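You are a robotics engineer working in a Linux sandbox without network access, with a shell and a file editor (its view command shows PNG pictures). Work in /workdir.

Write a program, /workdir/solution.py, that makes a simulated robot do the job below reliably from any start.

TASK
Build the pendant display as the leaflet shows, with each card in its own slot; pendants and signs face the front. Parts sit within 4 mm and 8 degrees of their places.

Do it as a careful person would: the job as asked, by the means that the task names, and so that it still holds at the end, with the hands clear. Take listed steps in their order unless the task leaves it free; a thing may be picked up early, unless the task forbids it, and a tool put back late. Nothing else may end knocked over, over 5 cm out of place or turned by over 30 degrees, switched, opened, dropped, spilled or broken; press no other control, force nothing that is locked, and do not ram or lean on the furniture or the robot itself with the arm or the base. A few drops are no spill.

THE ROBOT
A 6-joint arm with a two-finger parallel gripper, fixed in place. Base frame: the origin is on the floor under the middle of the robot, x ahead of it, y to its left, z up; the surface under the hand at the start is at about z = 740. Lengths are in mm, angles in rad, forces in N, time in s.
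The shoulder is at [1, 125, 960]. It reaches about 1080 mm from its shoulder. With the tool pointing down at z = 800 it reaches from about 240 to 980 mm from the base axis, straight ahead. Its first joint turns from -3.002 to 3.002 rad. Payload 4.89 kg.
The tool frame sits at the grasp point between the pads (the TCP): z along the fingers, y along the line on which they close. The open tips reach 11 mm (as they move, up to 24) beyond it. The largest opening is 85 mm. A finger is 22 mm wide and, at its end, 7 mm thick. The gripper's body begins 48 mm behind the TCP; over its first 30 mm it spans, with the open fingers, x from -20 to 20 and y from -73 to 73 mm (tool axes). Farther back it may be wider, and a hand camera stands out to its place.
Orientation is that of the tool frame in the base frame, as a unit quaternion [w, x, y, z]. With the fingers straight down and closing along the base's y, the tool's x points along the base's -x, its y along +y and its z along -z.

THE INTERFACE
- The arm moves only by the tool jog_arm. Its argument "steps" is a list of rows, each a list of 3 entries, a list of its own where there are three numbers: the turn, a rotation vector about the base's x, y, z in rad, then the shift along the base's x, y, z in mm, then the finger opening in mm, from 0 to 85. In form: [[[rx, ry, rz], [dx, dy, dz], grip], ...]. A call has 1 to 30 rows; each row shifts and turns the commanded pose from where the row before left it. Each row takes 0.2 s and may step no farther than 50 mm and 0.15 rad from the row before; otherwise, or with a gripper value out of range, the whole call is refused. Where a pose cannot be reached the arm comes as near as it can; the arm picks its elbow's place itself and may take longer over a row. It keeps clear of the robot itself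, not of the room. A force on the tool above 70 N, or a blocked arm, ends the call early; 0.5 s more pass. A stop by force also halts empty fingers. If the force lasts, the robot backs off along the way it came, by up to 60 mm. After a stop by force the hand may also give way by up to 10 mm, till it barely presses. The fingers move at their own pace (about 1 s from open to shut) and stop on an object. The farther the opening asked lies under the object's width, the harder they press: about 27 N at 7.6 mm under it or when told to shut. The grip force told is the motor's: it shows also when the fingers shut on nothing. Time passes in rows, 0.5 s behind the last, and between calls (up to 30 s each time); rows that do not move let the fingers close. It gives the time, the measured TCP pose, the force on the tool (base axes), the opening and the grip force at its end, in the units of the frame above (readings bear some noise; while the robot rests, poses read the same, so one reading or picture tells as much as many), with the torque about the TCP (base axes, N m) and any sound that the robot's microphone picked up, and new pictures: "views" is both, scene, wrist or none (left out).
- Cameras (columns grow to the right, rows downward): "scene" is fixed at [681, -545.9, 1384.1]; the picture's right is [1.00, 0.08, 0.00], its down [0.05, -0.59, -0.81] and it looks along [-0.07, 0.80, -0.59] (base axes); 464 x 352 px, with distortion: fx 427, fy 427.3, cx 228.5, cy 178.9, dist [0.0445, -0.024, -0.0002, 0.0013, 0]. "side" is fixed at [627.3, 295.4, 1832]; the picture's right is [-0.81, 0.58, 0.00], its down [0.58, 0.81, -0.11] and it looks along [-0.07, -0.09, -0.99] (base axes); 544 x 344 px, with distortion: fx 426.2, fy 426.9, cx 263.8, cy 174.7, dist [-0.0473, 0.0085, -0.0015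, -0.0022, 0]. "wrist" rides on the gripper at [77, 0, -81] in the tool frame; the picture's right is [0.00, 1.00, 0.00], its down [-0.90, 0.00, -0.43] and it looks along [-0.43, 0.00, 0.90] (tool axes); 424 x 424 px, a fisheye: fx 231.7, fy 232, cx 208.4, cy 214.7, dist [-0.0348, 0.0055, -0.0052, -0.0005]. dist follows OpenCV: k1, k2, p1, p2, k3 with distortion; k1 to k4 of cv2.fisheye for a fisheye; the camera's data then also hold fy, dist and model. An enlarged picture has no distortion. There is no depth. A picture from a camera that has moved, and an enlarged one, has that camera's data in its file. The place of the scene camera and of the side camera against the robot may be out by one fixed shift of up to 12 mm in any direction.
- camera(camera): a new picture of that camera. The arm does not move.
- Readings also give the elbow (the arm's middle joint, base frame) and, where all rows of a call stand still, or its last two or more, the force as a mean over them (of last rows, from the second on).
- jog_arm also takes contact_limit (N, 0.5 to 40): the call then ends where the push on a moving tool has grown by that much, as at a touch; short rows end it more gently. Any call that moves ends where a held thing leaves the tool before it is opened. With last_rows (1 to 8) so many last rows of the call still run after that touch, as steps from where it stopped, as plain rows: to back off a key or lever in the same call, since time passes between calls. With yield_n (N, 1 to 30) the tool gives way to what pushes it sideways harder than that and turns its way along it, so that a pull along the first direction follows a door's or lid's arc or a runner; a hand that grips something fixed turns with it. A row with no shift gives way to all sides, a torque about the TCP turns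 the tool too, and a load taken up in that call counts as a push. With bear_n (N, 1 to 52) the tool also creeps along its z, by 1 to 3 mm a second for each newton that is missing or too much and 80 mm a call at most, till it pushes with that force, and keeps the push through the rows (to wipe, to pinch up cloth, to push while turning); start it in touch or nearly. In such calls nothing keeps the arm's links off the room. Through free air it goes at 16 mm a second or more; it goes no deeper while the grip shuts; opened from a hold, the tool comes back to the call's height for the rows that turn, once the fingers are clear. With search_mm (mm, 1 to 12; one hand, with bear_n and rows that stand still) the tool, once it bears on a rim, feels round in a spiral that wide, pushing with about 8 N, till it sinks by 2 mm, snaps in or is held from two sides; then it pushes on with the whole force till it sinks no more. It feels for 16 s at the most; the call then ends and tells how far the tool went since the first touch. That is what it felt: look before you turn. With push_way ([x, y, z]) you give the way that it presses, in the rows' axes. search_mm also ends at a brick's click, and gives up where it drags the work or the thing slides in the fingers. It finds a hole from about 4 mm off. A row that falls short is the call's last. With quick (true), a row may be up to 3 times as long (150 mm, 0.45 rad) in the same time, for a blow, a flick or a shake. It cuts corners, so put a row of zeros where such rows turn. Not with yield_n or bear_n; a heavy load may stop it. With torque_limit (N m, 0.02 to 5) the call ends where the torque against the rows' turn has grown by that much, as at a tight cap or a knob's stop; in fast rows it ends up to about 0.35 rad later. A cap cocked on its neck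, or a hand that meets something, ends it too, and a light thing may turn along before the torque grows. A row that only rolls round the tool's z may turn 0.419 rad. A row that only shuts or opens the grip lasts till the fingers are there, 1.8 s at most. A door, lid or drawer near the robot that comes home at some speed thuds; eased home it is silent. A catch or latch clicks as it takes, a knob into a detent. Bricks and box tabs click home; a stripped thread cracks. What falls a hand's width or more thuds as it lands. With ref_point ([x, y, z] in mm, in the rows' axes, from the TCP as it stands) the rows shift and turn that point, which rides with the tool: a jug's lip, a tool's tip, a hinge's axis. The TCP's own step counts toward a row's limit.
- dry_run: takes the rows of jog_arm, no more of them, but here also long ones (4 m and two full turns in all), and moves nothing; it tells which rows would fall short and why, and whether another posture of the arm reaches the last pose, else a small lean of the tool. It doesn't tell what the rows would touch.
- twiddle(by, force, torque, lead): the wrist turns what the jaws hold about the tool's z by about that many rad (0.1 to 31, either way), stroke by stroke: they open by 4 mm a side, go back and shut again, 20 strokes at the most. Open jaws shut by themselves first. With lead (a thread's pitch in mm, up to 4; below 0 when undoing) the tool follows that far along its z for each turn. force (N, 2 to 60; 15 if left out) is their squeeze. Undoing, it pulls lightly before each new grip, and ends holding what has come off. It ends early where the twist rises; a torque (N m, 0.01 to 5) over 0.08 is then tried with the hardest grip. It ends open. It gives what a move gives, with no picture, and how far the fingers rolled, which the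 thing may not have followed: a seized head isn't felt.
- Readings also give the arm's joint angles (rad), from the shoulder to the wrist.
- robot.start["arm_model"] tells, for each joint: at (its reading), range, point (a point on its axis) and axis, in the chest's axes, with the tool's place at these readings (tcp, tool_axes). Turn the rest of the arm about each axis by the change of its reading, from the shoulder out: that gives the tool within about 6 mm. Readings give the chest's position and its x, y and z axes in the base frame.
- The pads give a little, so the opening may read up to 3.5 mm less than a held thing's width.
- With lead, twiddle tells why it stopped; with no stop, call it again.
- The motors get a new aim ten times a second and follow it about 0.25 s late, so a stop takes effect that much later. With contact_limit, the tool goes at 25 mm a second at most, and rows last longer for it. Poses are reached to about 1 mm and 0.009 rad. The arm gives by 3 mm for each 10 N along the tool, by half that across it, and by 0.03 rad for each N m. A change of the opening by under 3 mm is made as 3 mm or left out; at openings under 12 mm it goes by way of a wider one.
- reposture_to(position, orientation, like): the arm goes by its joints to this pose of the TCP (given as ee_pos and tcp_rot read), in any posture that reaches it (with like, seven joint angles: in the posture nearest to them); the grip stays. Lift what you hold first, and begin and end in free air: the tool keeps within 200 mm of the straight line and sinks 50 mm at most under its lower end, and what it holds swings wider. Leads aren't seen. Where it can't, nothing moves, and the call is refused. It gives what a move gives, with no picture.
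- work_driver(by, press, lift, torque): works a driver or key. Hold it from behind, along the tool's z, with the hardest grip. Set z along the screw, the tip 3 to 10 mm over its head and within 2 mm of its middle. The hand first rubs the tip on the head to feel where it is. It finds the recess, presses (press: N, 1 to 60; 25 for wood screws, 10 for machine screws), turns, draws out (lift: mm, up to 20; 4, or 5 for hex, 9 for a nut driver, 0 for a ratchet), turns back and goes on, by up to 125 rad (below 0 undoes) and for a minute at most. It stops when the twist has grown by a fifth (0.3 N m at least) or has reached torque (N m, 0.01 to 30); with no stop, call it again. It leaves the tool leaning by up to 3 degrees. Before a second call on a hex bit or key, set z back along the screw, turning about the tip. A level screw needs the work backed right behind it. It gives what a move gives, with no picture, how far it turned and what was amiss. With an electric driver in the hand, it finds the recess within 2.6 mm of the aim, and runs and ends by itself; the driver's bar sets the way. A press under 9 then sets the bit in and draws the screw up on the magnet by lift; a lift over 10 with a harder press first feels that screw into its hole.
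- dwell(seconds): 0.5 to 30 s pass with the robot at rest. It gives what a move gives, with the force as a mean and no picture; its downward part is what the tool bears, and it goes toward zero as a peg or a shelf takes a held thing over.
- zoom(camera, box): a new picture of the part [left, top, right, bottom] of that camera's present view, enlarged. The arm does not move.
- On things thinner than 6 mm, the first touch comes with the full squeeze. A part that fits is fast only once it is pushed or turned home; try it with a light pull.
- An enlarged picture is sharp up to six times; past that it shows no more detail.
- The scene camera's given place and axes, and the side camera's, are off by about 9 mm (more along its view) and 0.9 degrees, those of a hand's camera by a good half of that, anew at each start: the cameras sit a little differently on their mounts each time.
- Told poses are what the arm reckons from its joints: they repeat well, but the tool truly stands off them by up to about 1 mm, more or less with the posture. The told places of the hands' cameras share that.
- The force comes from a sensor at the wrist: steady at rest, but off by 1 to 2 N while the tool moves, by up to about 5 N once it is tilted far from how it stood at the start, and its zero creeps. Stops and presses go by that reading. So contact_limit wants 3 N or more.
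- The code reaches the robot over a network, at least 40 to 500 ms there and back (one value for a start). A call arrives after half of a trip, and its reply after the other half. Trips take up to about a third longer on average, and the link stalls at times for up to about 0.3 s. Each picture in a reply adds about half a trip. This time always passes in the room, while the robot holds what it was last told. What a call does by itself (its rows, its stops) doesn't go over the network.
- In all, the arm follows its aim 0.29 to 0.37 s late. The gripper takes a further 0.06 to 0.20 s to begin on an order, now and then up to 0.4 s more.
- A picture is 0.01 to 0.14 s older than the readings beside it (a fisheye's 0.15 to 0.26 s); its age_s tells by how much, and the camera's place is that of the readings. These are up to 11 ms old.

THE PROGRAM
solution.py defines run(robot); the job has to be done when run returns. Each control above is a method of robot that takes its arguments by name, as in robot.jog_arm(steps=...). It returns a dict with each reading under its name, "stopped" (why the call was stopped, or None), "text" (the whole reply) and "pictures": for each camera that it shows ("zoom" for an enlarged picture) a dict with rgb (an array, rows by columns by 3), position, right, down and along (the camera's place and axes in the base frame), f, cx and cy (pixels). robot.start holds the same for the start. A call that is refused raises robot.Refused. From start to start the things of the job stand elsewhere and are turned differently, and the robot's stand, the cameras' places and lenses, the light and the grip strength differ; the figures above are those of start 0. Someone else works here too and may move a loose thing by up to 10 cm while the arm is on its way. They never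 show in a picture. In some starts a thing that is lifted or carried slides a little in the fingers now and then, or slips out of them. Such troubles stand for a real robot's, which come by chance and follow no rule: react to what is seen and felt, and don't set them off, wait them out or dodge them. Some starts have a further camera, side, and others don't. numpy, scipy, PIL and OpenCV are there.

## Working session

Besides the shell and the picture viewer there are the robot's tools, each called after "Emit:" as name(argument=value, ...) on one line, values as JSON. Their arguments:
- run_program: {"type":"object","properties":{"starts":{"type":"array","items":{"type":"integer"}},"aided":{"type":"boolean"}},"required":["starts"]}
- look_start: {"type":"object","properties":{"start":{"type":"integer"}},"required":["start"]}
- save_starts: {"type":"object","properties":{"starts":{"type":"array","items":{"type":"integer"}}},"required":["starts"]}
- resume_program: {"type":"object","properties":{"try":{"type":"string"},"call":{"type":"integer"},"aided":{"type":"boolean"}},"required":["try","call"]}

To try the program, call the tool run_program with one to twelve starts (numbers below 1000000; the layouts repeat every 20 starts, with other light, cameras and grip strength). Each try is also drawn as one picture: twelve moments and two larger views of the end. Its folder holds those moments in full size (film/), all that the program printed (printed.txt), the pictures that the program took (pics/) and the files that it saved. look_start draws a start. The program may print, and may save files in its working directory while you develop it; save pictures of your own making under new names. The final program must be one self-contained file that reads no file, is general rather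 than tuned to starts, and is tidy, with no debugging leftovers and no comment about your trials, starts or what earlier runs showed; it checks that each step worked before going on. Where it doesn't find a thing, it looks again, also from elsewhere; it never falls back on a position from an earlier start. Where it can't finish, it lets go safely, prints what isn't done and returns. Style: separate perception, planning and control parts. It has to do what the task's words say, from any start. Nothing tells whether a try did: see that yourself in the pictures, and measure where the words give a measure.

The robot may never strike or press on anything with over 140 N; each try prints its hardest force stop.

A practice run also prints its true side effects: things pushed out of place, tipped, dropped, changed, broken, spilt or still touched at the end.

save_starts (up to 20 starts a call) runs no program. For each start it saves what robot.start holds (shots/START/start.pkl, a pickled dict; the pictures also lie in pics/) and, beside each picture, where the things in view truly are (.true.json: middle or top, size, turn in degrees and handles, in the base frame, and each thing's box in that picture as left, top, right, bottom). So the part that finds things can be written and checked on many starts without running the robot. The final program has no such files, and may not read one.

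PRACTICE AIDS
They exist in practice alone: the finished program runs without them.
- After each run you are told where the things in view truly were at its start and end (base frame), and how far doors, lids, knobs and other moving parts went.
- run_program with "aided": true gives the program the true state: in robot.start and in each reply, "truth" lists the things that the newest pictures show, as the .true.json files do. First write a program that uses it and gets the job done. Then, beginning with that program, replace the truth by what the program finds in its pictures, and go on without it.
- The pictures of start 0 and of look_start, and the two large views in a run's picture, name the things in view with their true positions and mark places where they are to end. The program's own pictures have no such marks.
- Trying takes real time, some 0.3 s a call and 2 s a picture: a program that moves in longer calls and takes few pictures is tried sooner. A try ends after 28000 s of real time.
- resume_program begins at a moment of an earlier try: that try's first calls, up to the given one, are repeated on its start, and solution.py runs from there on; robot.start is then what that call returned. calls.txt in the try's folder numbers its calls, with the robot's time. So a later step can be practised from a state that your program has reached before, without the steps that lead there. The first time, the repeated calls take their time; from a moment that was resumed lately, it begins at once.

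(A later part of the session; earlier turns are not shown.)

```bash
cd /workdir; ls; ls src dev tmp | head -200; wc -l src/*.py; cat dev/build.sh
```

```text
__pycache__
bak_src_019
dev
pics
runs
shots
solution.py
src
src_old
start0
tmp
dev:
build.sh
cards.py
collect.py
drops.py
ed.py
geo.py
hooks.py
inject.py
load.py
lv.py
show.py
sm.py
sm2.py
truth.py
x1.py
x2.py
x3.py
x_lib.py

src:
10_geometry.py
20_models.py
25_leaflet.py
30_vision.py
35_finding.py
37_hunting.py
40_planning.py
45_grasps.py
50_control.py
55_survey.py
60_job.py

tmp:
a.png
a1.png
a2.png
b.png
b1.png
c.png
cal.pkl
cal3.pkl
e1.py
lst.py
mont.py
o1.txt
o2.txt
o82.txt
s30.pkl
src_015
t1.py
t10.py
t11.py
t12.py
t13.py
t14.py
t15.py
t2.py
t20.py
t21.py
t22.py
t23.py
t24.py
t25.py
t26.py
t27.py
t28.py
t29.py
t3.py
t30.py
t31.py
t4.py
t40.py
t41.py
t42.py
t43.py
t44.py
t45.py
t5.py
t50.py
t51.py
t52.py
t53.py
t54.py
t55.py
t56.py
t57.py
t58.py
t59.py
t6.py
t60.py
t61.py
t62.py
t63.py
t64.py
t65.py
t66.py
t7.py
t70.py
t71.py
t72.py
t73.py
t74.py
t75.py
t76.py
t77.py
t78.py
t8.py
t80.pkl
t80.py
t81.pkl
t81.py
t82.py
t83.py
t9.py
   133 src/10_geometry.py
   201 src/20_models.py
   185 src/25_leaflet.py
   242 src/30_vision.py
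   303 src/35_finding.py
   199 src/37_hunting.py
   164 src/40_planning.py
   287 src/45_grasps.py
   165 src/50_control.py
   282 src/55_survey.py
   277 src/60_job.py
  2438 total
#!/bin/bash
# usage: build.sh [extra dev files...]
cd /workdir; cat src/*.py "$@" > solution.py; python3 -m py_compile solution.py && wc -l solution.py
```

```bash
cd /workdir; cat src/10_geometry.py src/20_models.py
```

```text
"""Builds the pendant display as its leaflet shows.

The hand camera is calibrated on the display's base, and models of the parts are fitted to the edges in
its pictures. Each part is located just before it is gripped, measured again in the hand together with its
seat, lowered under a force limit and checked once it has been let go.

Parts: geometry, models, perception, planning, control, and the job that ties them together.
"""

import collections
import functools
import itertools

import cv2
import numpy as np
from scipy.optimize import least_squares, linear_sum_assignment
from scipy.spatial.transform import Rotation

# ======================================================================
# Geometry (mm, rad; poses are 4 x 4 matrices)
# ======================================================================

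DEG = np.pi / 180
UP = np.array([0.0, 0.0, 1.0])
CORNERS = np.array(list(itertools.product((-1.0, 1.0), repeat=3)))


def pose(position=(0, 0, 0), turn=(0, 0, 0)):
    """The pose with this position and this rotation vector."""
    result = np.eye(4)
    result[:3, :3] = cv2.Rodrigues(np.array(turn, float))[0]
    result[:3, 3] = position
    return result


def shift(x=0.0, y=0.0, z=0.0):
    return pose((x, y, z))


def spin(x=0.0, y=0.0, z=0.0):
    return pose(turn=(x, y, z))


def turn_of(matrix):
    return Rotation.from_matrix(matrix[:3, :3]).as_rotvec()


def twist(frame):
    """Position and rotation vector of a pose, as six numbers."""
    return np.r_[frame[:3, 3], turn_of(frame)]


def inverse(frame):
    return np.linalg.inv(frame)


def apply(frame, points):
    return np.asarray(points, float) @ frame[:3, :3].T + frame[:3, 3]


def unit(vectors):
    return vectors / (np.linalg.norm(vectors, axis=-1, keepdims=True) + 1e-12)


def wrap(angle):
    return (angle + np.pi) % (2 * np.pi) - np.pi


def heading(frame):
    """The direction of a pose's x axis, seen from above."""
    return bearing(frame[:3, 0])


def bearing(vector):
    return np.arctan2(vector[1], vector[0])


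def level(position, direction):
    return pose(position, (0, 0, direction))


def step_between(a, b):
    """Shift and turn, in the room's axes, that lead from one pose to another."""
    return np.r_[b[:3, 3] - a[:3, 3], turn_of(b[:3, :3] @ a[:3, :3].T)]


def stepped(frame, step):
    result = spin(*step[3:]) @ frame
    result[:3, 3] = frame[:3, 3] + step[:3]
    return result


def box(x, y, z):
    """A box as the map from the cube [-1, 1]^3; each side is a range, or a number for plus and minus that."""
    low, high = np.array([(-r, r) if np.isscalar(r) else sorted(r) for r in (x, y, z)], float).T
    return shift(*(low + high) / 2) @ np.diag(np.r_[(high - low) / 2, 1])


def bar(a, b, width, radius):
    """A box round the line between two points of the y-z plane."""
    way = np.subtract(b, a)
    return pose((0, *a), (np.arctan2(way[1], way[0]), 0, 0)) @ box(width, (0, np.hypot(*way)), radius)


def corners_of(boxes):
    return np.einsum("nij,kj->nki", boxes[:, :3, :3], CORNERS) + boxes[:, None, :3, 3]


def rays_hit(origin, ends, boxes, skin=0.2):
    """Which straight lines from origin to ends pass through one of the boxes, deeper than its skin."""
    back = np.linalg.inv(boxes)
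    limits = 1 - skin / np.linalg.norm(boxes[:, :3, :3], axis=1)
    start = back[:, :3, :3] @ origin + back[:, :3, 3]
    way = np.einsum("nij,pj->pni", back[:, :3, :3], ends - origin) + 1e-12
    first, second = (-limits - start) / way, (limits - start) / way
    enter, leave = np.minimum(first, second).max(2), np.maximum(first, second).min(2)
    return ((enter < leave) & (leave > 0) & (enter < 1)).any(1)


def clearance(first, second, enough=40.0):
    """The least gap between two sets of boxes by separating axes, up to enough; below zero they overlap."""
    spans = [np.abs(boxes[:, :3, :3]).sum(2) for boxes in (first, second)]
    apart = np.abs(first[:, None, :3, 3] - second[None, :, :3, 3]) - spans[0][:, None] - spans[1][None]
    i, j = np.nonzero(apart.max(2) < enough)
    if not len(i):
        return enough
    a, b = first[i, :3, :3].transpose(0, 2, 1), second[j, :3, :3].transpose(0, 2, 1)
    crossed = np.cross(unit(a)[:, :, None], unit(b)[:, None]).reshape(-1, 9, 3)
    axes = unit(np.concatenate([a, b, crossed + 1e-7], 1))
    gaps = np.abs(np.einsum("nki,ni->nk", axes, first[i, :3, 3] - second[j, :3, 3]))
    gaps -= np.abs(axes @ np.concatenate([a, b], 1).transpose(0, 2, 1)).sum(2)
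    return min(gaps.max(1).min(), enough)


# ======================================================================
# Models. A part's origin is the middle of its underside, x runs along
# its long side, y towards its back and z up.
# ======================================================================

def loop(corners):
    corners = [np.array(c, float) for c in corners]
    return list(zip(corners, corners[1:] + corners[:1]))


def rim(x, y, z, at=(0, 0)):
    """The outline of a level rectangle with these half sizes."""
    return loop([(at[0] + a * x, at[1] + b * y, z) for a, b in ((-1, -1), (1, -1), (1, 1), (-1, 1))])


def circle(radius, at, corners=10):
    return [(at[0] + radius * np.cos(a), at[1] + radius * np.sin(a)) for a in np.arange(corners) * 2 * np.pi / corners]


def plate(outline, half):
    """The edges of an upright plate with this outline in x and z."""
    faces = [edge for y in (-half, half) for edge in loop([(x, y, z) for x, z in outline])]
    return faces + [((x, -half, z), (x, half, z)) for x, z in outline]


def rounded_plate(x, half, height, radius):
    """The edges of an upright rectangular plate with rounded corners."""
    cut = 0.3 * radius
    right = [(x - radius, 0), (x - cut, cut), (x, radius), (x, height - radius), (x - cut, height - cut),
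             (x - radius, height)]
    outline = right + [(-a, b) for a, b in reversed(right)]
    return plate(outline, half)[:24] + [((a, -half, b), (a, half, b)) for a, b in outline[1::3]]


def spots(xs, ys, z):
    return np.array([(x, y, z) for x in np.atleast_1d(xs) for y in np.atleast_1d(ys)], float)


def face_spots(xs, heights, y):
    return spots(xs, heights, y)[:, [0, 2, 1]]


class Shape:
    """A part's solid boxes, and the points along its edges that pictures are searched for.

    rods are round bars, seen by their flanks; sunk edges lie in a recess of the top;
    marks are spots on the lettering, which tells the part's front and top from its other faces.
    """

    def __init__(self, boxes, edges, spacing, rods=(), sunk=(), marks=None):
        self.boxes, self.marks = np.array(boxes), marks
        self.corners = corners_of(self.boxes).reshape(-1, 3)
        self.low, self.high = self.corners.min(0), self.corners.max(0)
        self.middle, self.half = (self.low + self.high) / 2, (self.high - self.low) / 2
        lines = [(a, b, 0.0, 0.0) for a, b in edges]
        lines += [(a, b, side * radius, 0.0) for a, b, radius in rods for side in (-1, 1)]
        lines += [(a, b, 0.0, BOARD - a[2]) for a, b in sunk]
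        rows = []
        for a, b, radius, depth in lines:
            a, b = np.array(a, float), np.array(b, float)
            length = np.linalg.norm(b - a)
            count = max(round(length / spacing), min(round(length / 1.2), 3), 1)
            rows += [np.r_[a + (b - a) * (i + 0.5) / count, (b - a) / length, radius, depth] for i in range(count)]
        rows = np.array(rows).reshape(-1, 8)
        self.points, self.tangents, self.radii, self.depths = rows[:, :3], rows[:, 3:6], rows[:, 6], rows[:, 7]


def figure(y, *outlines):
    """Outlines in x and z that stand out this far from the middle of a card."""
    return Shape(CARD.boxes, [edge for outline in outlines for edge in loop([(x, y, z) for x, z in outline])], 2.5)


TABLE_HEIGHT = 740.0                                    # roughly; it is measured at each start
BOARD = 18.0                                            # thickness of base, tray, rack and rails
GROOVE, NAME_SLOT, SOCKET = 10.0, 10.0, 14.0             # depths: for the sides, the nameplate, all other slots
GROOVE_X, GROOVE_Y, NAME_SLOT_Y = 130.0, 15.0, -68.0
STEPS = ((-46.0, 24.0), (-10.0, 46.0), (26.0, 68.0))    # a side's pegs: place along it, height of the step
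PEG = 12.5
FORK_X, FORK_FLOOR, FORK_TOP = 54.0, 110.0, 132.0
NOTCH = 8.0                                             # the header's notches sit astride the forks' floors
SLOT_X = (-90.0, -30.0, 30.0, 90.0)
RACK_SLOTS = [(x, y) for y in (-62.0, -10.0, 42.0, 94.0) for x in (-72.0, 0.0, 72.0)]
TRAY_SLOTS, LONG_SLOT_Y = ((-76.0, -52.0), (76.0, -52.0)), -103.0

BASE = Shape([box(145, 85, (0, BOARD))], rim(145, 85, BOARD) + rim(145, 85, 0), 5,
             sunk=[e for x in (-GROOVE_X, GROOVE_X) for e in rim(6.3, 62.3, BOARD - 1.3, (x, GROOVE_Y))]
             + rim(50.5, 1.8, BOARD - 1.3, (0, NAME_SLOT_Y)))
SIDE = Shape([box(62, 6, (0, 24)), box((-26, 62), 6, (0, 46)), box((10, 62), 6, (0, 68)), box((46, 62), 6, (0, 110)),
              box((46, 51.7), 6, (0, 132)), box((56.3, 62), 6, (0, 132))],
             plate([(-62, 0), (-62, 24), (-26, 24), (-26, 46), (10, 46), (10, 68), (46, 68), (46, 132), (50.4, 132),
                    (51.7, 130.5), (51.7, 110), (56.3, 110), (56.3, 130.5), (57.6, 132), (62, 132), (62, 0)], 6), 3,
             rods=[((x, 0, z + 1), (x, 0, z + 9), 2.5) for x, z in STEPS])
RAIL_SLOTS = [edge for x in SLOT_X for edge in rim(22.3, 1.4, BOARD - 1.6, (x, 0))]
RAIL = Shape([box(140, 12, (0, BOARD))],
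             plate([(-140, 0), (-140, BOARD), (140, BOARD), (140, 0)], 12)
             + [e for x in (-120, 120) for e in loop([(x, -12, 0), (x, -12, BOARD), (x, 12, BOARD), (x, 12, 0)])]
             + [e for x in (-GROOVE_X, GROOVE_X) for e in loop([(*p, BOARD) for p in circle(3.2, (x, 0))])], 4,
             sunk=RAIL_SLOTS)
SLOTS = Shape(RAIL.boxes, (), 4, sunk=RAIL_SLOTS)
HEADER = Shape([box(142, 2, (0, 58))], rounded_plate(142, 2, 58, 3), 4, marks=face_spots(np.arange(-90, 90, 3), 41, -2))
NAMEPLATE = Shape([box(50, 1.5, (0, 32))], plate([(-50, 0), (-50, 32), (50, 32), (50, 0)], 1.5), 2.5,
                  marks=face_spots(np.linspace(-32, 32, 15), (22.5, 26.5, 30), -1.5))
CARD = Shape([box(22, 1, (0, 62))], rounded_plate(22, 1, 62, 2.5), 3)
PENDANTS = {"ring": figure(-2.6, circle(13, (0, 33), 18), circle(8, (0, 33), 14)),
            "round": figure(-4.1, circle(13, (0, 33), 18), circle(11, (0, 33), 16)),
            "diamond": figure(-2.8, [(0, 48), (12, 33), (0, 18), (-12, 33)]),
            "bar": figure(-2.3, [(-5, 47.5), (5, 47.5), (5, 18.5), (-5, 18.5)])}
BAIL = figure(-2.5, circle(2.6, (0, 48.7), 20))
TRAY = Shape([box(155, 122, (0, BOARD))], rim(155, 122, BOARD) + rim(155, 122, 0), 6,
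             sunk=[e for slot in TRAY_SLOTS for e in rim(62.3, 6.3, BOARD - 1.3, slot)]
             + rim(142.5, 2.3, BOARD - 1.3, (0, LONG_SLOT_Y)))
RACK = Shape([box(110, 132, (0, BOARD))], rim(110, 132, BOARD) + rim(110, 132, 0), 5,
             sunk=[e for slot in RACK_SLOTS for e in rim(22.3, 1.4, BOARD - 1.6, slot)])
LEAFLET = Shape([box(213, (0, 60), (0, 304))], loop([(-213, 0, 0), (213, 0, 0), (213, 0, 304), (-213, 0, 304)]), 8)
PLATES = (CARD, NAMEPLATE, HEADER)
LEAFLET_LEAN = spin(x=-31 * DEG)
FLIPS = [spin(*np.pi * axis) for axis in np.eye(4)[:, :3]]  # the turns that leave a box's outline as it is

CAMERA_IN_TOOL = pose((77, 0, -82), (0, -25.4 * DEG, 0)) @ spin(z=np.pi / 2)
POINTING_DOWN = spin(y=np.pi)


def fingertip(opening):
    """How far the fingertips reach beyond the tool's origin."""
    return np.sqrt(57.5 ** 2 - (opening / 2 - 5.5) ** 2) - 33.2


def finger_boxes(opening):
    """Both fingers with their linkages, in the tool's frame."""
    half, tip = opening / 2, fingertip(opening)
    crank = 0.8 * (1 - opening / 85) - 0.12
    pivot, knuckle = (half + 7.7, tip - 44.5), (half + 27, tip - 50.5)
    elbow = (33 + 32 * np.cos(crank), -84 + 32 * np.sin(crank))
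    finger = np.array([box(11, (half, half + 7), (tip - 38, tip)),
                       box(11, (half + 6, half + 12), (tip - 38, tip - 11)),
                       bar((half + 7, tip - 42), (half + 29, tip - 49), 11, 5.5),
                       bar(np.add(knuckle, (-2, 3)), np.add(elbow, (2, -3)), 13, 6.5),
                       bar(np.add(pivot, (0, 5)), (13, -78), 19.5, 6.5),
                       bar(elbow, (30, -84), 13, 8)])
    return np.concatenate([finger, spin(z=np.pi) @ finger])


def hand_boxes(opening):
    """The whole hand with its camera, in the tool's frame."""
    return np.concatenate([finger_boxes(opening), [box(20, 32, (-78, -48)), box(40, 44, (-150, -76)),
                                                   box((30, 120), 22, (-125, -70)), box((-66, -30), 30, (-150, -88)),
                                                   box(48, 48, (-300, -140))]])


class Body:
    """A thing in the room, with its pose as far as it is known; likely is a pose that tells its way round."""

    def __init__(self, name, shape, frame=None):
        self.name, self.shape, self.pose, self.likely = name, shape, frame, frame

    @property
    def boxes(self):
        return self.pose @ self.shape.boxes

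    @property
    def corners(self):
        return apply(self.pose, self.shape.corners)

    @property
    def middle(self):
        return apply(self.pose, self.shape.middle)

    def at(self, frame):
        return Body(self.name, self.shape, frame)

    def turned(self, turn):
        """Its pose after a turn about its own middle."""
        return self.pose @ shift(*self.shape.middle) @ turn @ shift(*-self.shape.middle)

    def distance_to(self, frame):
        """How far the corner that is farthest from its place in that pose would have to go."""
        return np.linalg.norm(self.corners - apply(frame, self.shape.corners), axis=1).max()


def stood(shape, turn):
    """The pose of a part that is turned like this, with its middle over the origin and its lowest point there."""
    frame = turn @ shift(*-shape.middle)
    return shift(z=-apply(frame, shape.corners)[:, 2].min()) @ frame


def joined(bodies, origin):
    """Bodies that move as one, about this origin."""
    shape = Shape(inverse(origin) @ boxes_of(bodies), (), 1)
    frames = [inverse(origin) @ body.pose for body in bodies]
    shape.middle = np.zeros(3)
    shape.points = np.concatenate([apply(frame, b.shape.points) for frame, b in zip(frames, bodies)])
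    shape.tangents = np.concatenate([b.shape.tangents @ frame[:3, :3].T for frame, b in zip(frames, bodies)])
    shape.radii = np.concatenate([body.shape.radii for body in bodies])
    shape.depths = np.concatenate([body.shape.depths for body in bodies])
    return Body(bodies[0].name, shape, origin)


def boxes_of(bodies):
    return np.concatenate([body.boxes for body in bodies])
```

```bash
cd /workdir; cat src/40_planning.py src/45_grasps.py
```

```text
# ======================================================================
# Planning: what the arm can reach, and how it gets there untouched
# ======================================================================

class Chain:
    """The arm's kinematics, from the model that the robot gives of itself."""

    def __init__(self, start):
        model = start["arm_model"]
        chest = pose(start["chest position"], turn_of(np.array(start["chest axes"]).T))
        self.live = [i for i, axis in enumerate(model["axis"]) if np.any(axis)]
        self.zero, self.range = np.array(model["at"])[self.live], np.array(model["range"])[self.live]
        self.points = apply(chest, np.array(model["point"])[self.live])
        self.axes = unit(np.array(model["axis"])[self.live] @ chest[:3, :3].T)
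        self.tool = chest @ pose(model["tcp"], turn_of(np.array(model["tool_axes"]).T))

    def forward(self, joints):
        """The tool's pose, and each joint's point and axis."""
        frame, points, axes = np.eye(4), [], []
        for point, axis, angle in zip(self.points, self.axes, joints - self.zero):
            points.append(apply(frame, point))
            axes.append(frame[:3, :3] @ axis)
            link = pose(turn=axis * angle)
            link[:3, 3] = point - link[:3, :3] @ point
            frame = frame @ link
        return frame @ self.tool, np.array(points), np.array(axes)

    def solve(self, target, joints):
        """The joint angles for a pose that lie next to the given ones, limits aside; None if there are none."""
        for _ in range(30):
            tool, points, axes = self.forward(joints)
            error = step_between(tool, target) * [1, 1, 1, 300, 300, 300]
            if np.abs(error).max() < 1:
                return joints
            slopes = np.hstack([np.cross(axes, tool[:3, 3] - points), axes * 300]).T
            change = np.linalg.solve(slopes.T @ slopes + 25 * np.eye(len(joints)), slopes.T @ error)
            joints = joints + change / max(1, np.abs(change).max() / 0.4)
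        return None

    def allows(self, joints, spare):
        """Whether these angles keep off the joints' ends, a stretched elbow and a flat wrist."""
        return (joints is not None and (joints > self.range[:, 0] + spare).all()
                and (joints < self.range[:, 1] - spare).all() and joints[2] > 0.3 and np.sin(joints[4]) > 0.3)

    def posture(self, target, spare=0.1):
        """The angles with which the arm reaches a pose in its usual posture, or None."""
        seed = self.zero.copy()
        seed[0] += wrap(np.arctan2(target[1, 3], target[0, 3]) - np.arctan2(self.tool[1, 3], self.tool[0, 3]))
        seed[-1] += turn_of(inverse(self.forward(seed)[0]) @ target)[2]
        joints = self.solve(target, seed)
        if joints is not None:
            joints[-1] = wrap(joints[-1])
        return joints if self.allows(joints, spare) else None

    def wrist_boxes(self, joints):
        return np.array([shift(*point) @ box(58, 58, 62) for point in self.forward(joints)[1][3:5]])


def tool_pose(position, direction, pitch=0.0):
    """The tool pointing down with its camera looking that way; pitch raises the camera's gaze."""
    return level(position, direction) @ spin(y=-pitch) @ POINTING_DOWN


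def gaze(target, direction, slant, distance, low=0.0):
    """The tool's pose from which the camera sees a point, slanted from the vertical and low in its picture."""
    tool = tool_pose((0, 0, 0), direction, slant + low - 25.4 * DEG)
    sight = (level((0, 0, 0), direction) @ spin(y=-slant))[:3, 2]
    return shift(*(target + sight * distance - (tool @ CAMERA_IN_TOOL)[:3, 3])) @ tool


def facing(tool):
    """The direction that the camera looks in, seen from above."""
    return np.arctan2(-tool[0, 1], tool[1, 1])


def line(start, end, stride=40.0):
    """Evenly spaced poses on the straight way between two poses, without the first."""
    step = step_between(start, end)
    count = int(np.ceil(max(np.linalg.norm(step[:3]) / stride, np.linalg.norm(step[3:]) / 0.12, 0.1)))
    return [stepped(start, step * (i + 1) / count) for i in range(count)]


def swing(start, end, turn):
    """Poses from start to end on which the tool turns about the vertical by turn; it starts and ends slowly."""
    rest = step_between(spin(z=turn) @ start, end)[3:]
    way = end[:3, 3] - start[:3, 3]
    count = int(np.ceil(1.5 * max(np.linalg.norm(way) / 45, (abs(turn) + np.linalg.norm(rest)) / 0.14, 0.1)))
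    poses = []
    for part in (np.arange(count) + 1) / count:
        part = part * part * (3 - 2 * part)
        frame = spin(z=turn * (part - 1)) @ spin(*rest * part) @ spin(z=turn) @ start
        frame[:3, 3] = start[:3, 3] + way * part
        poses.append(frame)
    return poses


def sweep_clearance(poses, moving, obstacles):
    """The least gap between boxes that ride with the tool through these poses and the obstacles."""
    return clearance((np.array(poses)[:, None] @ moving).reshape(-1, 4, 4), obstacles)


def ascent(chain, joints, frame, moving, obstacles):
    """Poses that lead up from this one. Near the end of the arm's reach, they lead towards the shoulder as well."""
    poses, inward = [frame], unit((chain.points[0] - frame[:3, 3]) * (1, 1, 0))
    while len(poses) < 60 and poses[-1][2, 3] < TABLE_HEIGHT + 520:
        raised, drawn = shift(z=15) @ poses[-1], shift(*15 * inward) @ poses[-1]
        angles = chain.solve(raised, joints)
        bend = 0 if angles is None else angles[2]
        if bend < 0.5 + 0.02 * len(poses) and clearance(drawn @ moving, obstacles) > 18:
            poses.append(drawn)
        elif bend > 0.3:
            poses.append(raised)
            joints = angles
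        else:
            break
    return poses


def first_fault(chain, joints, poses, obstacles):
    """What keeps the arm from going through these poses: its "reach", a "joint", an "obstacle", or None."""
    for frame in poses:
        joints = chain.solve(frame, joints)
        if not chain.allows(joints, 0.02):
            return "reach" if joints is None or joints[2] <= 0.3 else "joint"
        if clearance(chain.wrist_boxes(joints), obstacles) < 5:
            return "obstacle"
    return None


def detours(chain, frame, ceiling):
    """Poses like this one above the ceiling, where the arm is far from stretched and free to turn the tool."""
    shoulder = chain.points[0] * (1, 1, 0)
    outward = unit(frame[:3, 3] * (1, 1, 0) - shoulder)
    return [pose(shoulder + radius * outward + (ceiling + height) * UP, turn_of(frame))
            for radius in (550, 450, 650) for height in (100, 50, 200)]


def plan_route(chain, joints, start, end, moving, obstacles, floor):
    """Up and across, as low as leaves room above the obstacles and the floor, to a pose over the end; or None."""
    there = chain.posture(end, 0.02)
    if there is None:
        return None
    ascents = ascent(chain, joints, start, moving, obstacles), ascent(chain, there, end, moving, obstacles)
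    levels = [[frame[2, 3] for frame in poses] for poses in ascents]
    obstacles = np.concatenate([obstacles, [box(3000, 3000, (0, floor))]])
    near, wanted = wrap(facing(end) - facing(start)), 18
    if np.linalg.norm(step_between(start, end) * [1, 1, 0, 150, 150, 150]) < 25:
        wanted = np.clip(sweep_clearance([start, end], moving, obstacles) - 3, 2, 18)
    for turn in (near, near - np.copysign(2 * np.pi, near)):
        for height in np.arange(min(start[2, 3], end[2, 3]), min(map(max, levels)) + 1, 15):
            up, down = (poses[:np.searchsorted(z, height - 1) + 1] for poses, z in zip(ascents, levels))
            across = swing(up[-1], down[-1], turn)
            dense = [frame for a, b in zip(up[-1:] + across, across) for frame in line(a, b, 15)]
            if sweep_clearance(dense, moving, obstacles) < wanted:
                continue
            over = sum(np.allclose(frame[:2, 3], end[:2, 3]) for frame in down) - 1
            route = up[:0:-2][::-1] + across + down[over:-1:2][::-1]
            fault = first_fault(chain, joints, route + line(route[-1], end), obstacles[:-1])
            if not fault:
                return route
            if fault == "joint":
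                break
    return None


# ======================================================================
# Planning: how to grip a part, and by which moves it gets to its seat
# ======================================================================

SPARE = 12.0        # how much wider than a part the fingers open
HOVER = 45.0        # how far from a part the fingertips stop for a look
SKIM = 5.0          # how far a part is lifted while it is drawn from under something

Move = collections.namedtuple("Move", "cost part start way grip place")
Drag = collections.namedtuple("Drag", "cost part tool way")


class Grip:
    """One way to hold a part, as the tool's pose in the part's frame.

    The fingers come through the origin of face, along its z, close along its y and reach bite deep.
    """

    def __init__(self, shape, cost, face, width, bite, way, pitch):
        depth = bite - 11 * abs(np.sin(pitch))
        self.tool = face @ tool_pose((0, 0, -depth), way, pitch) @ shift(z=-fingertip(width))
        self.width, self.cost, self.standoff = width, cost, bite + HOVER
        self.by_edges = bite < 4
        self.regular = face[2, 2] > 0.9 and abs(pitch) < 25 * DEG
        self.gap = clearance(self.tool @ hand_boxes(width + SPARE), shape.boxes)


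def holds_of(shape):
    """Where the fingers can close on a part: cost, face, width and bite."""
    def face(quarter, x):
        frame = shift(*shape.middle) @ spin(x=quarter * np.pi / 2) @ shift(x, 0, shape.half[2 - quarter % 2])
        return frame, 2 * shape.half[1 + quarter % 2]

    def upright_strip(x, z, width):
        return [(shift(x, 0, z) @ spin(z=turn) @ spin(y=np.pi / 2) @ shift(z=shape.half[1]), width)
                for turn in (np.pi / 2, -np.pi / 2)]

    if shape is SIDE:
        return ([(0, *face(0, 20), 86), (4, *face(0, 54), 40), (4, *face(2, 20), 25)]
                + [(0, *strip, 11) for place in ((54, 105, 16), (54, 90, 16), (36, 62, 52)) for strip in upright_strip(*place)])
    if shape is RAIL:
        return [(abs(x) / 40 + (13 - bite) / 2, *face(quarter, x), bite) for quarter in range(4)
                for x in (0, -30, 30, -60, 60, -90, 90, -122, 122) for bite in (13, 9, 5)]
    edge = 2 * shape.half[1] - 0.8
    if shape is CARD:
        flanks = [(2 + (z < 50), shift(22 * x, 0, z) @ spin(y=x * np.pi / 2), 2, 12) for x in (-1, 1) for z in (51, 11)]
        return ([(0, *face(0, 0), 12), (3, *face(2, 0), 12)] + flanks
                + [(abs(z - 34) / 20, *strip, edge) for z in (48, 34, 14) for strip in upright_strip(0, z, 44)]
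                + [(2, frame @ spin(z=np.pi / 2), 62, edge) for frame, _ in upright_strip(0, 31, 44)])
    places, bites = ((0, -25, 25, -60, 60, -100, 100), (16,)) if shape is HEADER else ((0, -15, 15, -30, 30), (8, 12))
    return [(abs(x) / 20 + (quarter % 2 == 0) * (bite - bites[0]) / 4, *face(quarter, x), bite)
            for quarter in range(4) for x in places for bite in ((edge,) if quarter % 2 else bites)]


@functools.cache
def grips_of(shape):
    pitches = (0, 10, 20, 30) if shape is RAIL else (0, 10, 20, 30, 45, 60)
    grips = [Grip(shape, cost + (2 if shape is SIDE and way else 0), face, width, bite, way, pitch * DEG)
             for cost, face, width, bite in holds_of(shape) for way in (0, np.pi)
             for pitch in sorted({sign * pitch for pitch in pitches for sign in (1, -1)})]
    return [grip for grip in grips if grip.gap > 0.5]


def plumb(part):
    """The pose that a part takes when the fingers close on it: a plate that leans in a slot is set straight."""
    if part.shape not in PLATES or part.pose[2, 2] < np.cos(10 * DEG) or abs(part.pose[2, 0]) > 0.02:
        return part.pose
    return level(apply(part.pose, (0, 0, SOCKET / 2)), heading(part.pose)) @ shift(z=-SOCKET / 2)


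def tipped(places, shape, axis, angle, cost=0.0):
    """The ways to let a part go on one of its edges along that axis, raised by angle, so that it tips into a place."""
    ways = []
    for place, side in itertools.product(places, (-1, 1)):
        along, corners = side * place.frame[:3, axis], apply(place.frame, shape.corners)
        hinge = shift(*corners[np.argmax(corners @ (np.cross(UP, along) - UP))])
        short = inverse(place.frame) @ hinge @ spin(*-angle * along) @ inverse(hinge) @ place.frame
        ways.append(Place(place.board, place.frame, short=short, cost=place.cost + cost))
    return ways


def staging_places(world, part, shunned):
    """Where, off the shunned boxes, a part can be set down on its way to its seat: from upright to lying flat."""
    shape, tray = part.shape, world.tray
    others = np.array([*boxes_of(world.bodies([part, *world.boards])), *shunned])
    sideways = 50 if shape is RAIL else 80
    lanes = [(tray, x, y) for x in (0, -sideways, sideways) for y in (-80, -25, 0, 26, 52, 78, 104)]
    lanes += [(world.base, x, 0) for x in (0, -50, 50) if shape is SIDE]
    long_slot = [(tray, x, LONG_SLOT_Y) for x in (0, -45, 45, -85, 85)]

    def places(sites, turns, depth=0.0):
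        found = []
        for (board, x, y), turn, eighth in itertools.product(sites, turns, range(0, 8, 4 if depth else 1)):
            frame = level((x, y, BOARD - depth), eighth * np.pi / 4) @ stood(shape, turn)
            gap = clearance(board.pose @ frame @ shape.boxes, others)
            beyond = np.abs(apply(frame, shape.corners)[:, :2]).max(0) - board.shape.half[:2] + 4
            if gap > 6 and beyond[1] < 0 and beyond[0] < 45 * (shape is RAIL):
                inset = (board.shape.half[:2] - np.abs((x, y))).min()
                cost = 60 / gap + 2 * (beyond[0] > 0) + (0 if depth else (70 / inset) ** 2)
                found.append(Place(board, frame, depth, cost=cost))
        return found

    upright, on_faces = [np.eye(4)], [spin(x=np.pi / 2), spin(x=-np.pi / 2)]
    lying = places(lanes, on_faces)
    if shape is SIDE:
        return [places(lanes, upright), lying]
    if shape is RAIL:
        standing = places(lanes, upright)
        return [standing + tipped(standing, shape, 0, 38 * DEG), lying + tipped(lying, shape, 0, 26 * DEG),
                places(lanes, [spin(x=np.pi)])]
    lying += [way for axis in (0, 2)[:1 + (shape is CARD)] for way in tipped(lying, shape, axis, 50 * DEG, 10)]
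    if shape is CARD:
        return [places([(world.rack, *slot) for slot in RACK_SLOTS], upright, SOCKET), lying]
    on_ends = [spin(y=np.pi / 2), spin(y=-np.pi / 2)]
    return [places(long_slot, upright, SOCKET), places(long_slot, on_ends, SOCKET), lying]


def way_out(part, bodies):
    """The shortest level shift after which a part can be lifted past these bodies; None if there is none."""
    def gap(shifts):
        return sweep_clearance([shift(*way) for way in shifts], part.boxes, obstacles)

    obstacles = boxes_of([body for body in bodies
                          if body.middle[2] > part.middle[2] or clearance(body.boxes, part.boxes) > -1])
    lift = np.arange(SKIM, 160, 8)[:, None] * UP
    if gap(lift) > -2.5:
        return np.zeros(3)
    for length in (15, 30, 45, 60, 80):
        ways = [spin(z=turn * 30 * DEG)[:3, 0] * length for turn in range(12)]
        ways = [way for way in ways if gap(np.linspace(0, 1, 8)[:, None] * way + SKIM * UP) > -1 and gap(way + lift) > 5]
        if ways:
            return max(ways, key=lambda way: gap(way + lift))
    return None


class MovePlanner:
    """Plans the moves of one part. Its layers of places begin with the seat; each next one is a move farther off.

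    Without a seat, any place will do. grudges holds extra costs for grips and places that have failed.
    """

    def __init__(self, chain, world, part, seat, grudges, shunned):
        self.chain, self.world, self.part, self.seat = chain, world, part, seat
        self.grudges, self.shunned = grudges, shunned
        self.grips, self.obstacles = grips_of(part.shape), world.obstacles([part])
        self.ceiling = world.ceiling([part]) + 20
        self.rooms, self.onward = {}, {}

    def staging(self):
        return staging_places(self.world, self.part, self.shunned)

    def layer(self, number):
        if number == 0:
            return [self.seat] if self.seat else []
        return self.staging[number - 1] if number <= len(self.staging) else []

    def room(self, frame, grip, way=np.zeros(3)):
        """The hand's least gap while it comes to a part in that pose and takes it out that way; below zero if it can't."""
        key = frame.tobytes(), grip
        if key not in self.rooms:
            tool = shift(z=2.5 * grip.by_edges) @ frame @ grip.tool
            back, out = tool @ shift(z=-grip.standoff), shift(*way + SKIM * UP) @ tool
            rise = max(self.ceiling - self.part.at(frame).corners[:, 2].min(), HOVER)
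            coming = [tool] + line(tool, back, 15) + line(back, shift(z=rise) @ back, 25)
            going = line(shift(z=SKIM) @ tool, out, 12) + line(out, shift(z=rise) @ out, 12)
            gap = min(sweep_clearance(coming, hand_boxes(grip.width + SPARE), self.obstacles),
                      sweep_clearance([tool] + going, hand_boxes(grip.width), self.obstacles))
            for reach in (tool, tool @ shift(z=-HOVER), shift(z=min(rise, 100)) @ out):
                joints = self.chain.posture(reach) if gap > 0 else None
                gap = -1 if joints is None else min(gap, clearance(self.chain.wrist_boxes(joints), self.obstacles))
            self.rooms[key] = gap
        return self.rooms[key]

    def strains(self, frame, steepest):
        """For each grip, the cost of how far the tool leans, and how low the camera is, at a part in that pose."""
        tools = frame @ np.array([grip.tool for grip in self.grips])
        leans = np.arccos(np.clip(-tools[:, 2, 2], -1, 1))
        lowness = np.maximum(self.world.table + 60 - (tools @ CAMERA_IN_TOOL)[:, 2, 3], 0)
        return np.where(leans < steepest, leans / (12 * DEG) + (leans / (20 * DEG)) ** 2 + lowness / 5, np.inf)

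    def leads_on(self, place, number):
        if place not in self.onward:
            self.onward[place] = (number == 0 or not self.seat
                                  or any(self.move(place.pose, nearer, hasty=True) for nearer in range(number)))
        return self.onward[place]

    def move(self, start, number, hasty=False):
        """The cheapest move, or if hasty any, from a pose to a place of that layer from which the way goes on."""
        places, way = self.layer(number), way_out(self.part.at(start), self.world.bodies([self.part]))
        if not places or way is None:
            return None
        goals = [place.handover for place in places]
        costs = np.array([self.strains(goal, place.steepest) + place.cost + self.grudges[place.frame.tobytes()]
                          + 0.1 * np.linalg.norm(step_between(start, goal)[3:]) for place, goal in zip(places, goals)])
        costs += self.strains(start, Place.steepest) + [grip.cost + self.grudges[grip] for grip in self.grips]
        best = None
        for row, column in zip(*np.unravel_index(np.argsort(costs, None, kind="stable"), costs.shape)):
            cost, place, grip = costs[row, column], places[row], self.grips[column]
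            if cost >= (best.cost if best else np.inf) or best and hasty:
                break
            gap = min(grip.gap + 2, self.room(start, grip, way))
            if gap >= 0.5 and self.onward.get(place, True):
                gap = min(gap, self.room(goals[row], grip))
                cost += 2 * max(3 - gap, 0)
                if gap >= 0.5 and (not best or cost < best.cost) and self.leads_on(place, number):
                    best = Move(cost, self.part, start, way, grip, place)
        return best


def plan_move(chain, world, parts, seat, grudges, shunned=()):
    """The first move on the shortest way by which one of these parts gets to a seat, or None."""
    starts = []
    for part in parts:
        planner = MovePlanner(chain, world, part, seat, grudges, shunned)
        starts.append((planner, plumb(part)))
        if part.shape is RAIL:
            starts.append((planner, part.turned(spin(z=np.pi))))
    for number in range(4):
        moves = [move for move in (planner.move(start, number) for planner, start in starts) if move]
        if moves:
            return min(moves, key=lambda move: move.cost)
    return None


def plan_clearing(chain, world, part, grudges):
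    """A move that takes away the nearest of the things that keep the hand from a part, its load first; or None."""
    shaft = np.concatenate([shift(z=height) @ part.boxes for height in (0, 30, 60, 90)])
    gaps = {other: clearance(other.boxes, shaft) for other in world.bodies([part]) if other in world.parts}
    near = sorted((other for other in gaps if gaps[other] < 40),
                  key=lambda other: gaps[other] + 3 * len(world.load(other)) + 40 * (other.shape is SIDE))
    free = dict.fromkeys(top for other in near for top in [other] + world.load(other) if not world.load(top))
    moves = (plan_move(chain, world, [top], None, grudges, [shift(*part.middle) @ box(70, 70, 70)]) for top in free)
    return next(filter(None, moves), None)


def pressing(point, direction, pitch):
    """The tool's pose in which the lowest edge of the shut fingertips is on a point."""
    tool = tool_pose(point, direction, pitch)
    return tool @ shift(x=9 * np.sign(np.round(tool[2, 0], 3)), z=-fingertip(0))


def plan_drag(chain, world, part, grudges):
    """How shut fingertips, pressed on a part that can't be gripped, best draw it into the open; or None."""
    def gap(shifts):
        return sweep_clearance([shift(*way) for way in shifts], part.boxes, obstacles)

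    obstacles, hand, half = world.obstacles([part]), hand_boxes(0), part.shape.half
    top = np.abs(part.pose[2, :3]).argmax()
    normal = part.pose[:3, top] * np.sign(part.pose[2, top])
    along = max({0, 1, 2} - {top}, key=lambda axis: half[axis])
    points = [part.middle + normal * half[top] + part.pose[:3, along] * half[along] * share
              for share in (0, -0.4, 0.4, -0.75, 0.75)]
    points = [point for point in points if rays_hit(point, point - 2 * normal[None], part.boxes)[0]]
    snug = min(gap([3 * UP]), 0) - 1
    directions = bearing(part.pose[:3, along]) + np.arange(8) * np.pi / 4
    touches = [(rank + abs(pitch) / (10 * DEG), pressing(point, direction, pitch))
               for rank, point in enumerate(points) for direction in directions for pitch in np.arange(-60, 61, 15) * DEG]
    touches = [(cost, tool) for cost, tool in touches if sweep_clearance(way_off(tool), hand, obstacles) > 0.5]
    drags = []
    for (eighth, direction), length in itertools.product(enumerate(directions), (30, 55, 80)):
        way = spin(z=direction)[:3, 0] * length
        if gap([way * share + 3 * UP for share in (0.25, 0.5, 0.75, 1)]) >= snug:
            cost = length / 20 - gap([way + height * UP for height in (25, 50, 75)]) / 2 + grudges["drag", eighth]
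            drags += [(Drag(cost + more, part, tool, way), eighth) for more, tool in touches]
    for drag, eighth in sorted(drags, key=lambda pair: pair[0].cost):
        end = shift(*drag.way) @ drag.tool
        if sweep_clearance(line(drag.tool, end, 10) + way_off(end), hand, obstacles) > 0.5:
            postures = [chain.posture(frame) for tool in (drag.tool, end) for frame in (tool, way_off(tool)[-1])]
            if all(joints is not None and clearance(chain.wrist_boxes(joints), obstacles) > 5 for joints in postures):
                grudges.update({("drag", eighth): 5, "drags": 1})
                return drag
    return None


def drawn_back(tool):
    """The poses through which the fingertips leave what they press on: a little up, then back along the fingers."""
    raised = shift(z=8) @ tool
    return [raised] + line(raised, raised @ shift(z=-HOVER), 15)


def way_off(tool):
    """The poses from pressing on something up into the open."""
    poses = [tool] + drawn_back(tool)
    return poses + line(poses[-1], shift(z=100) @ poses[-1], 25)
```

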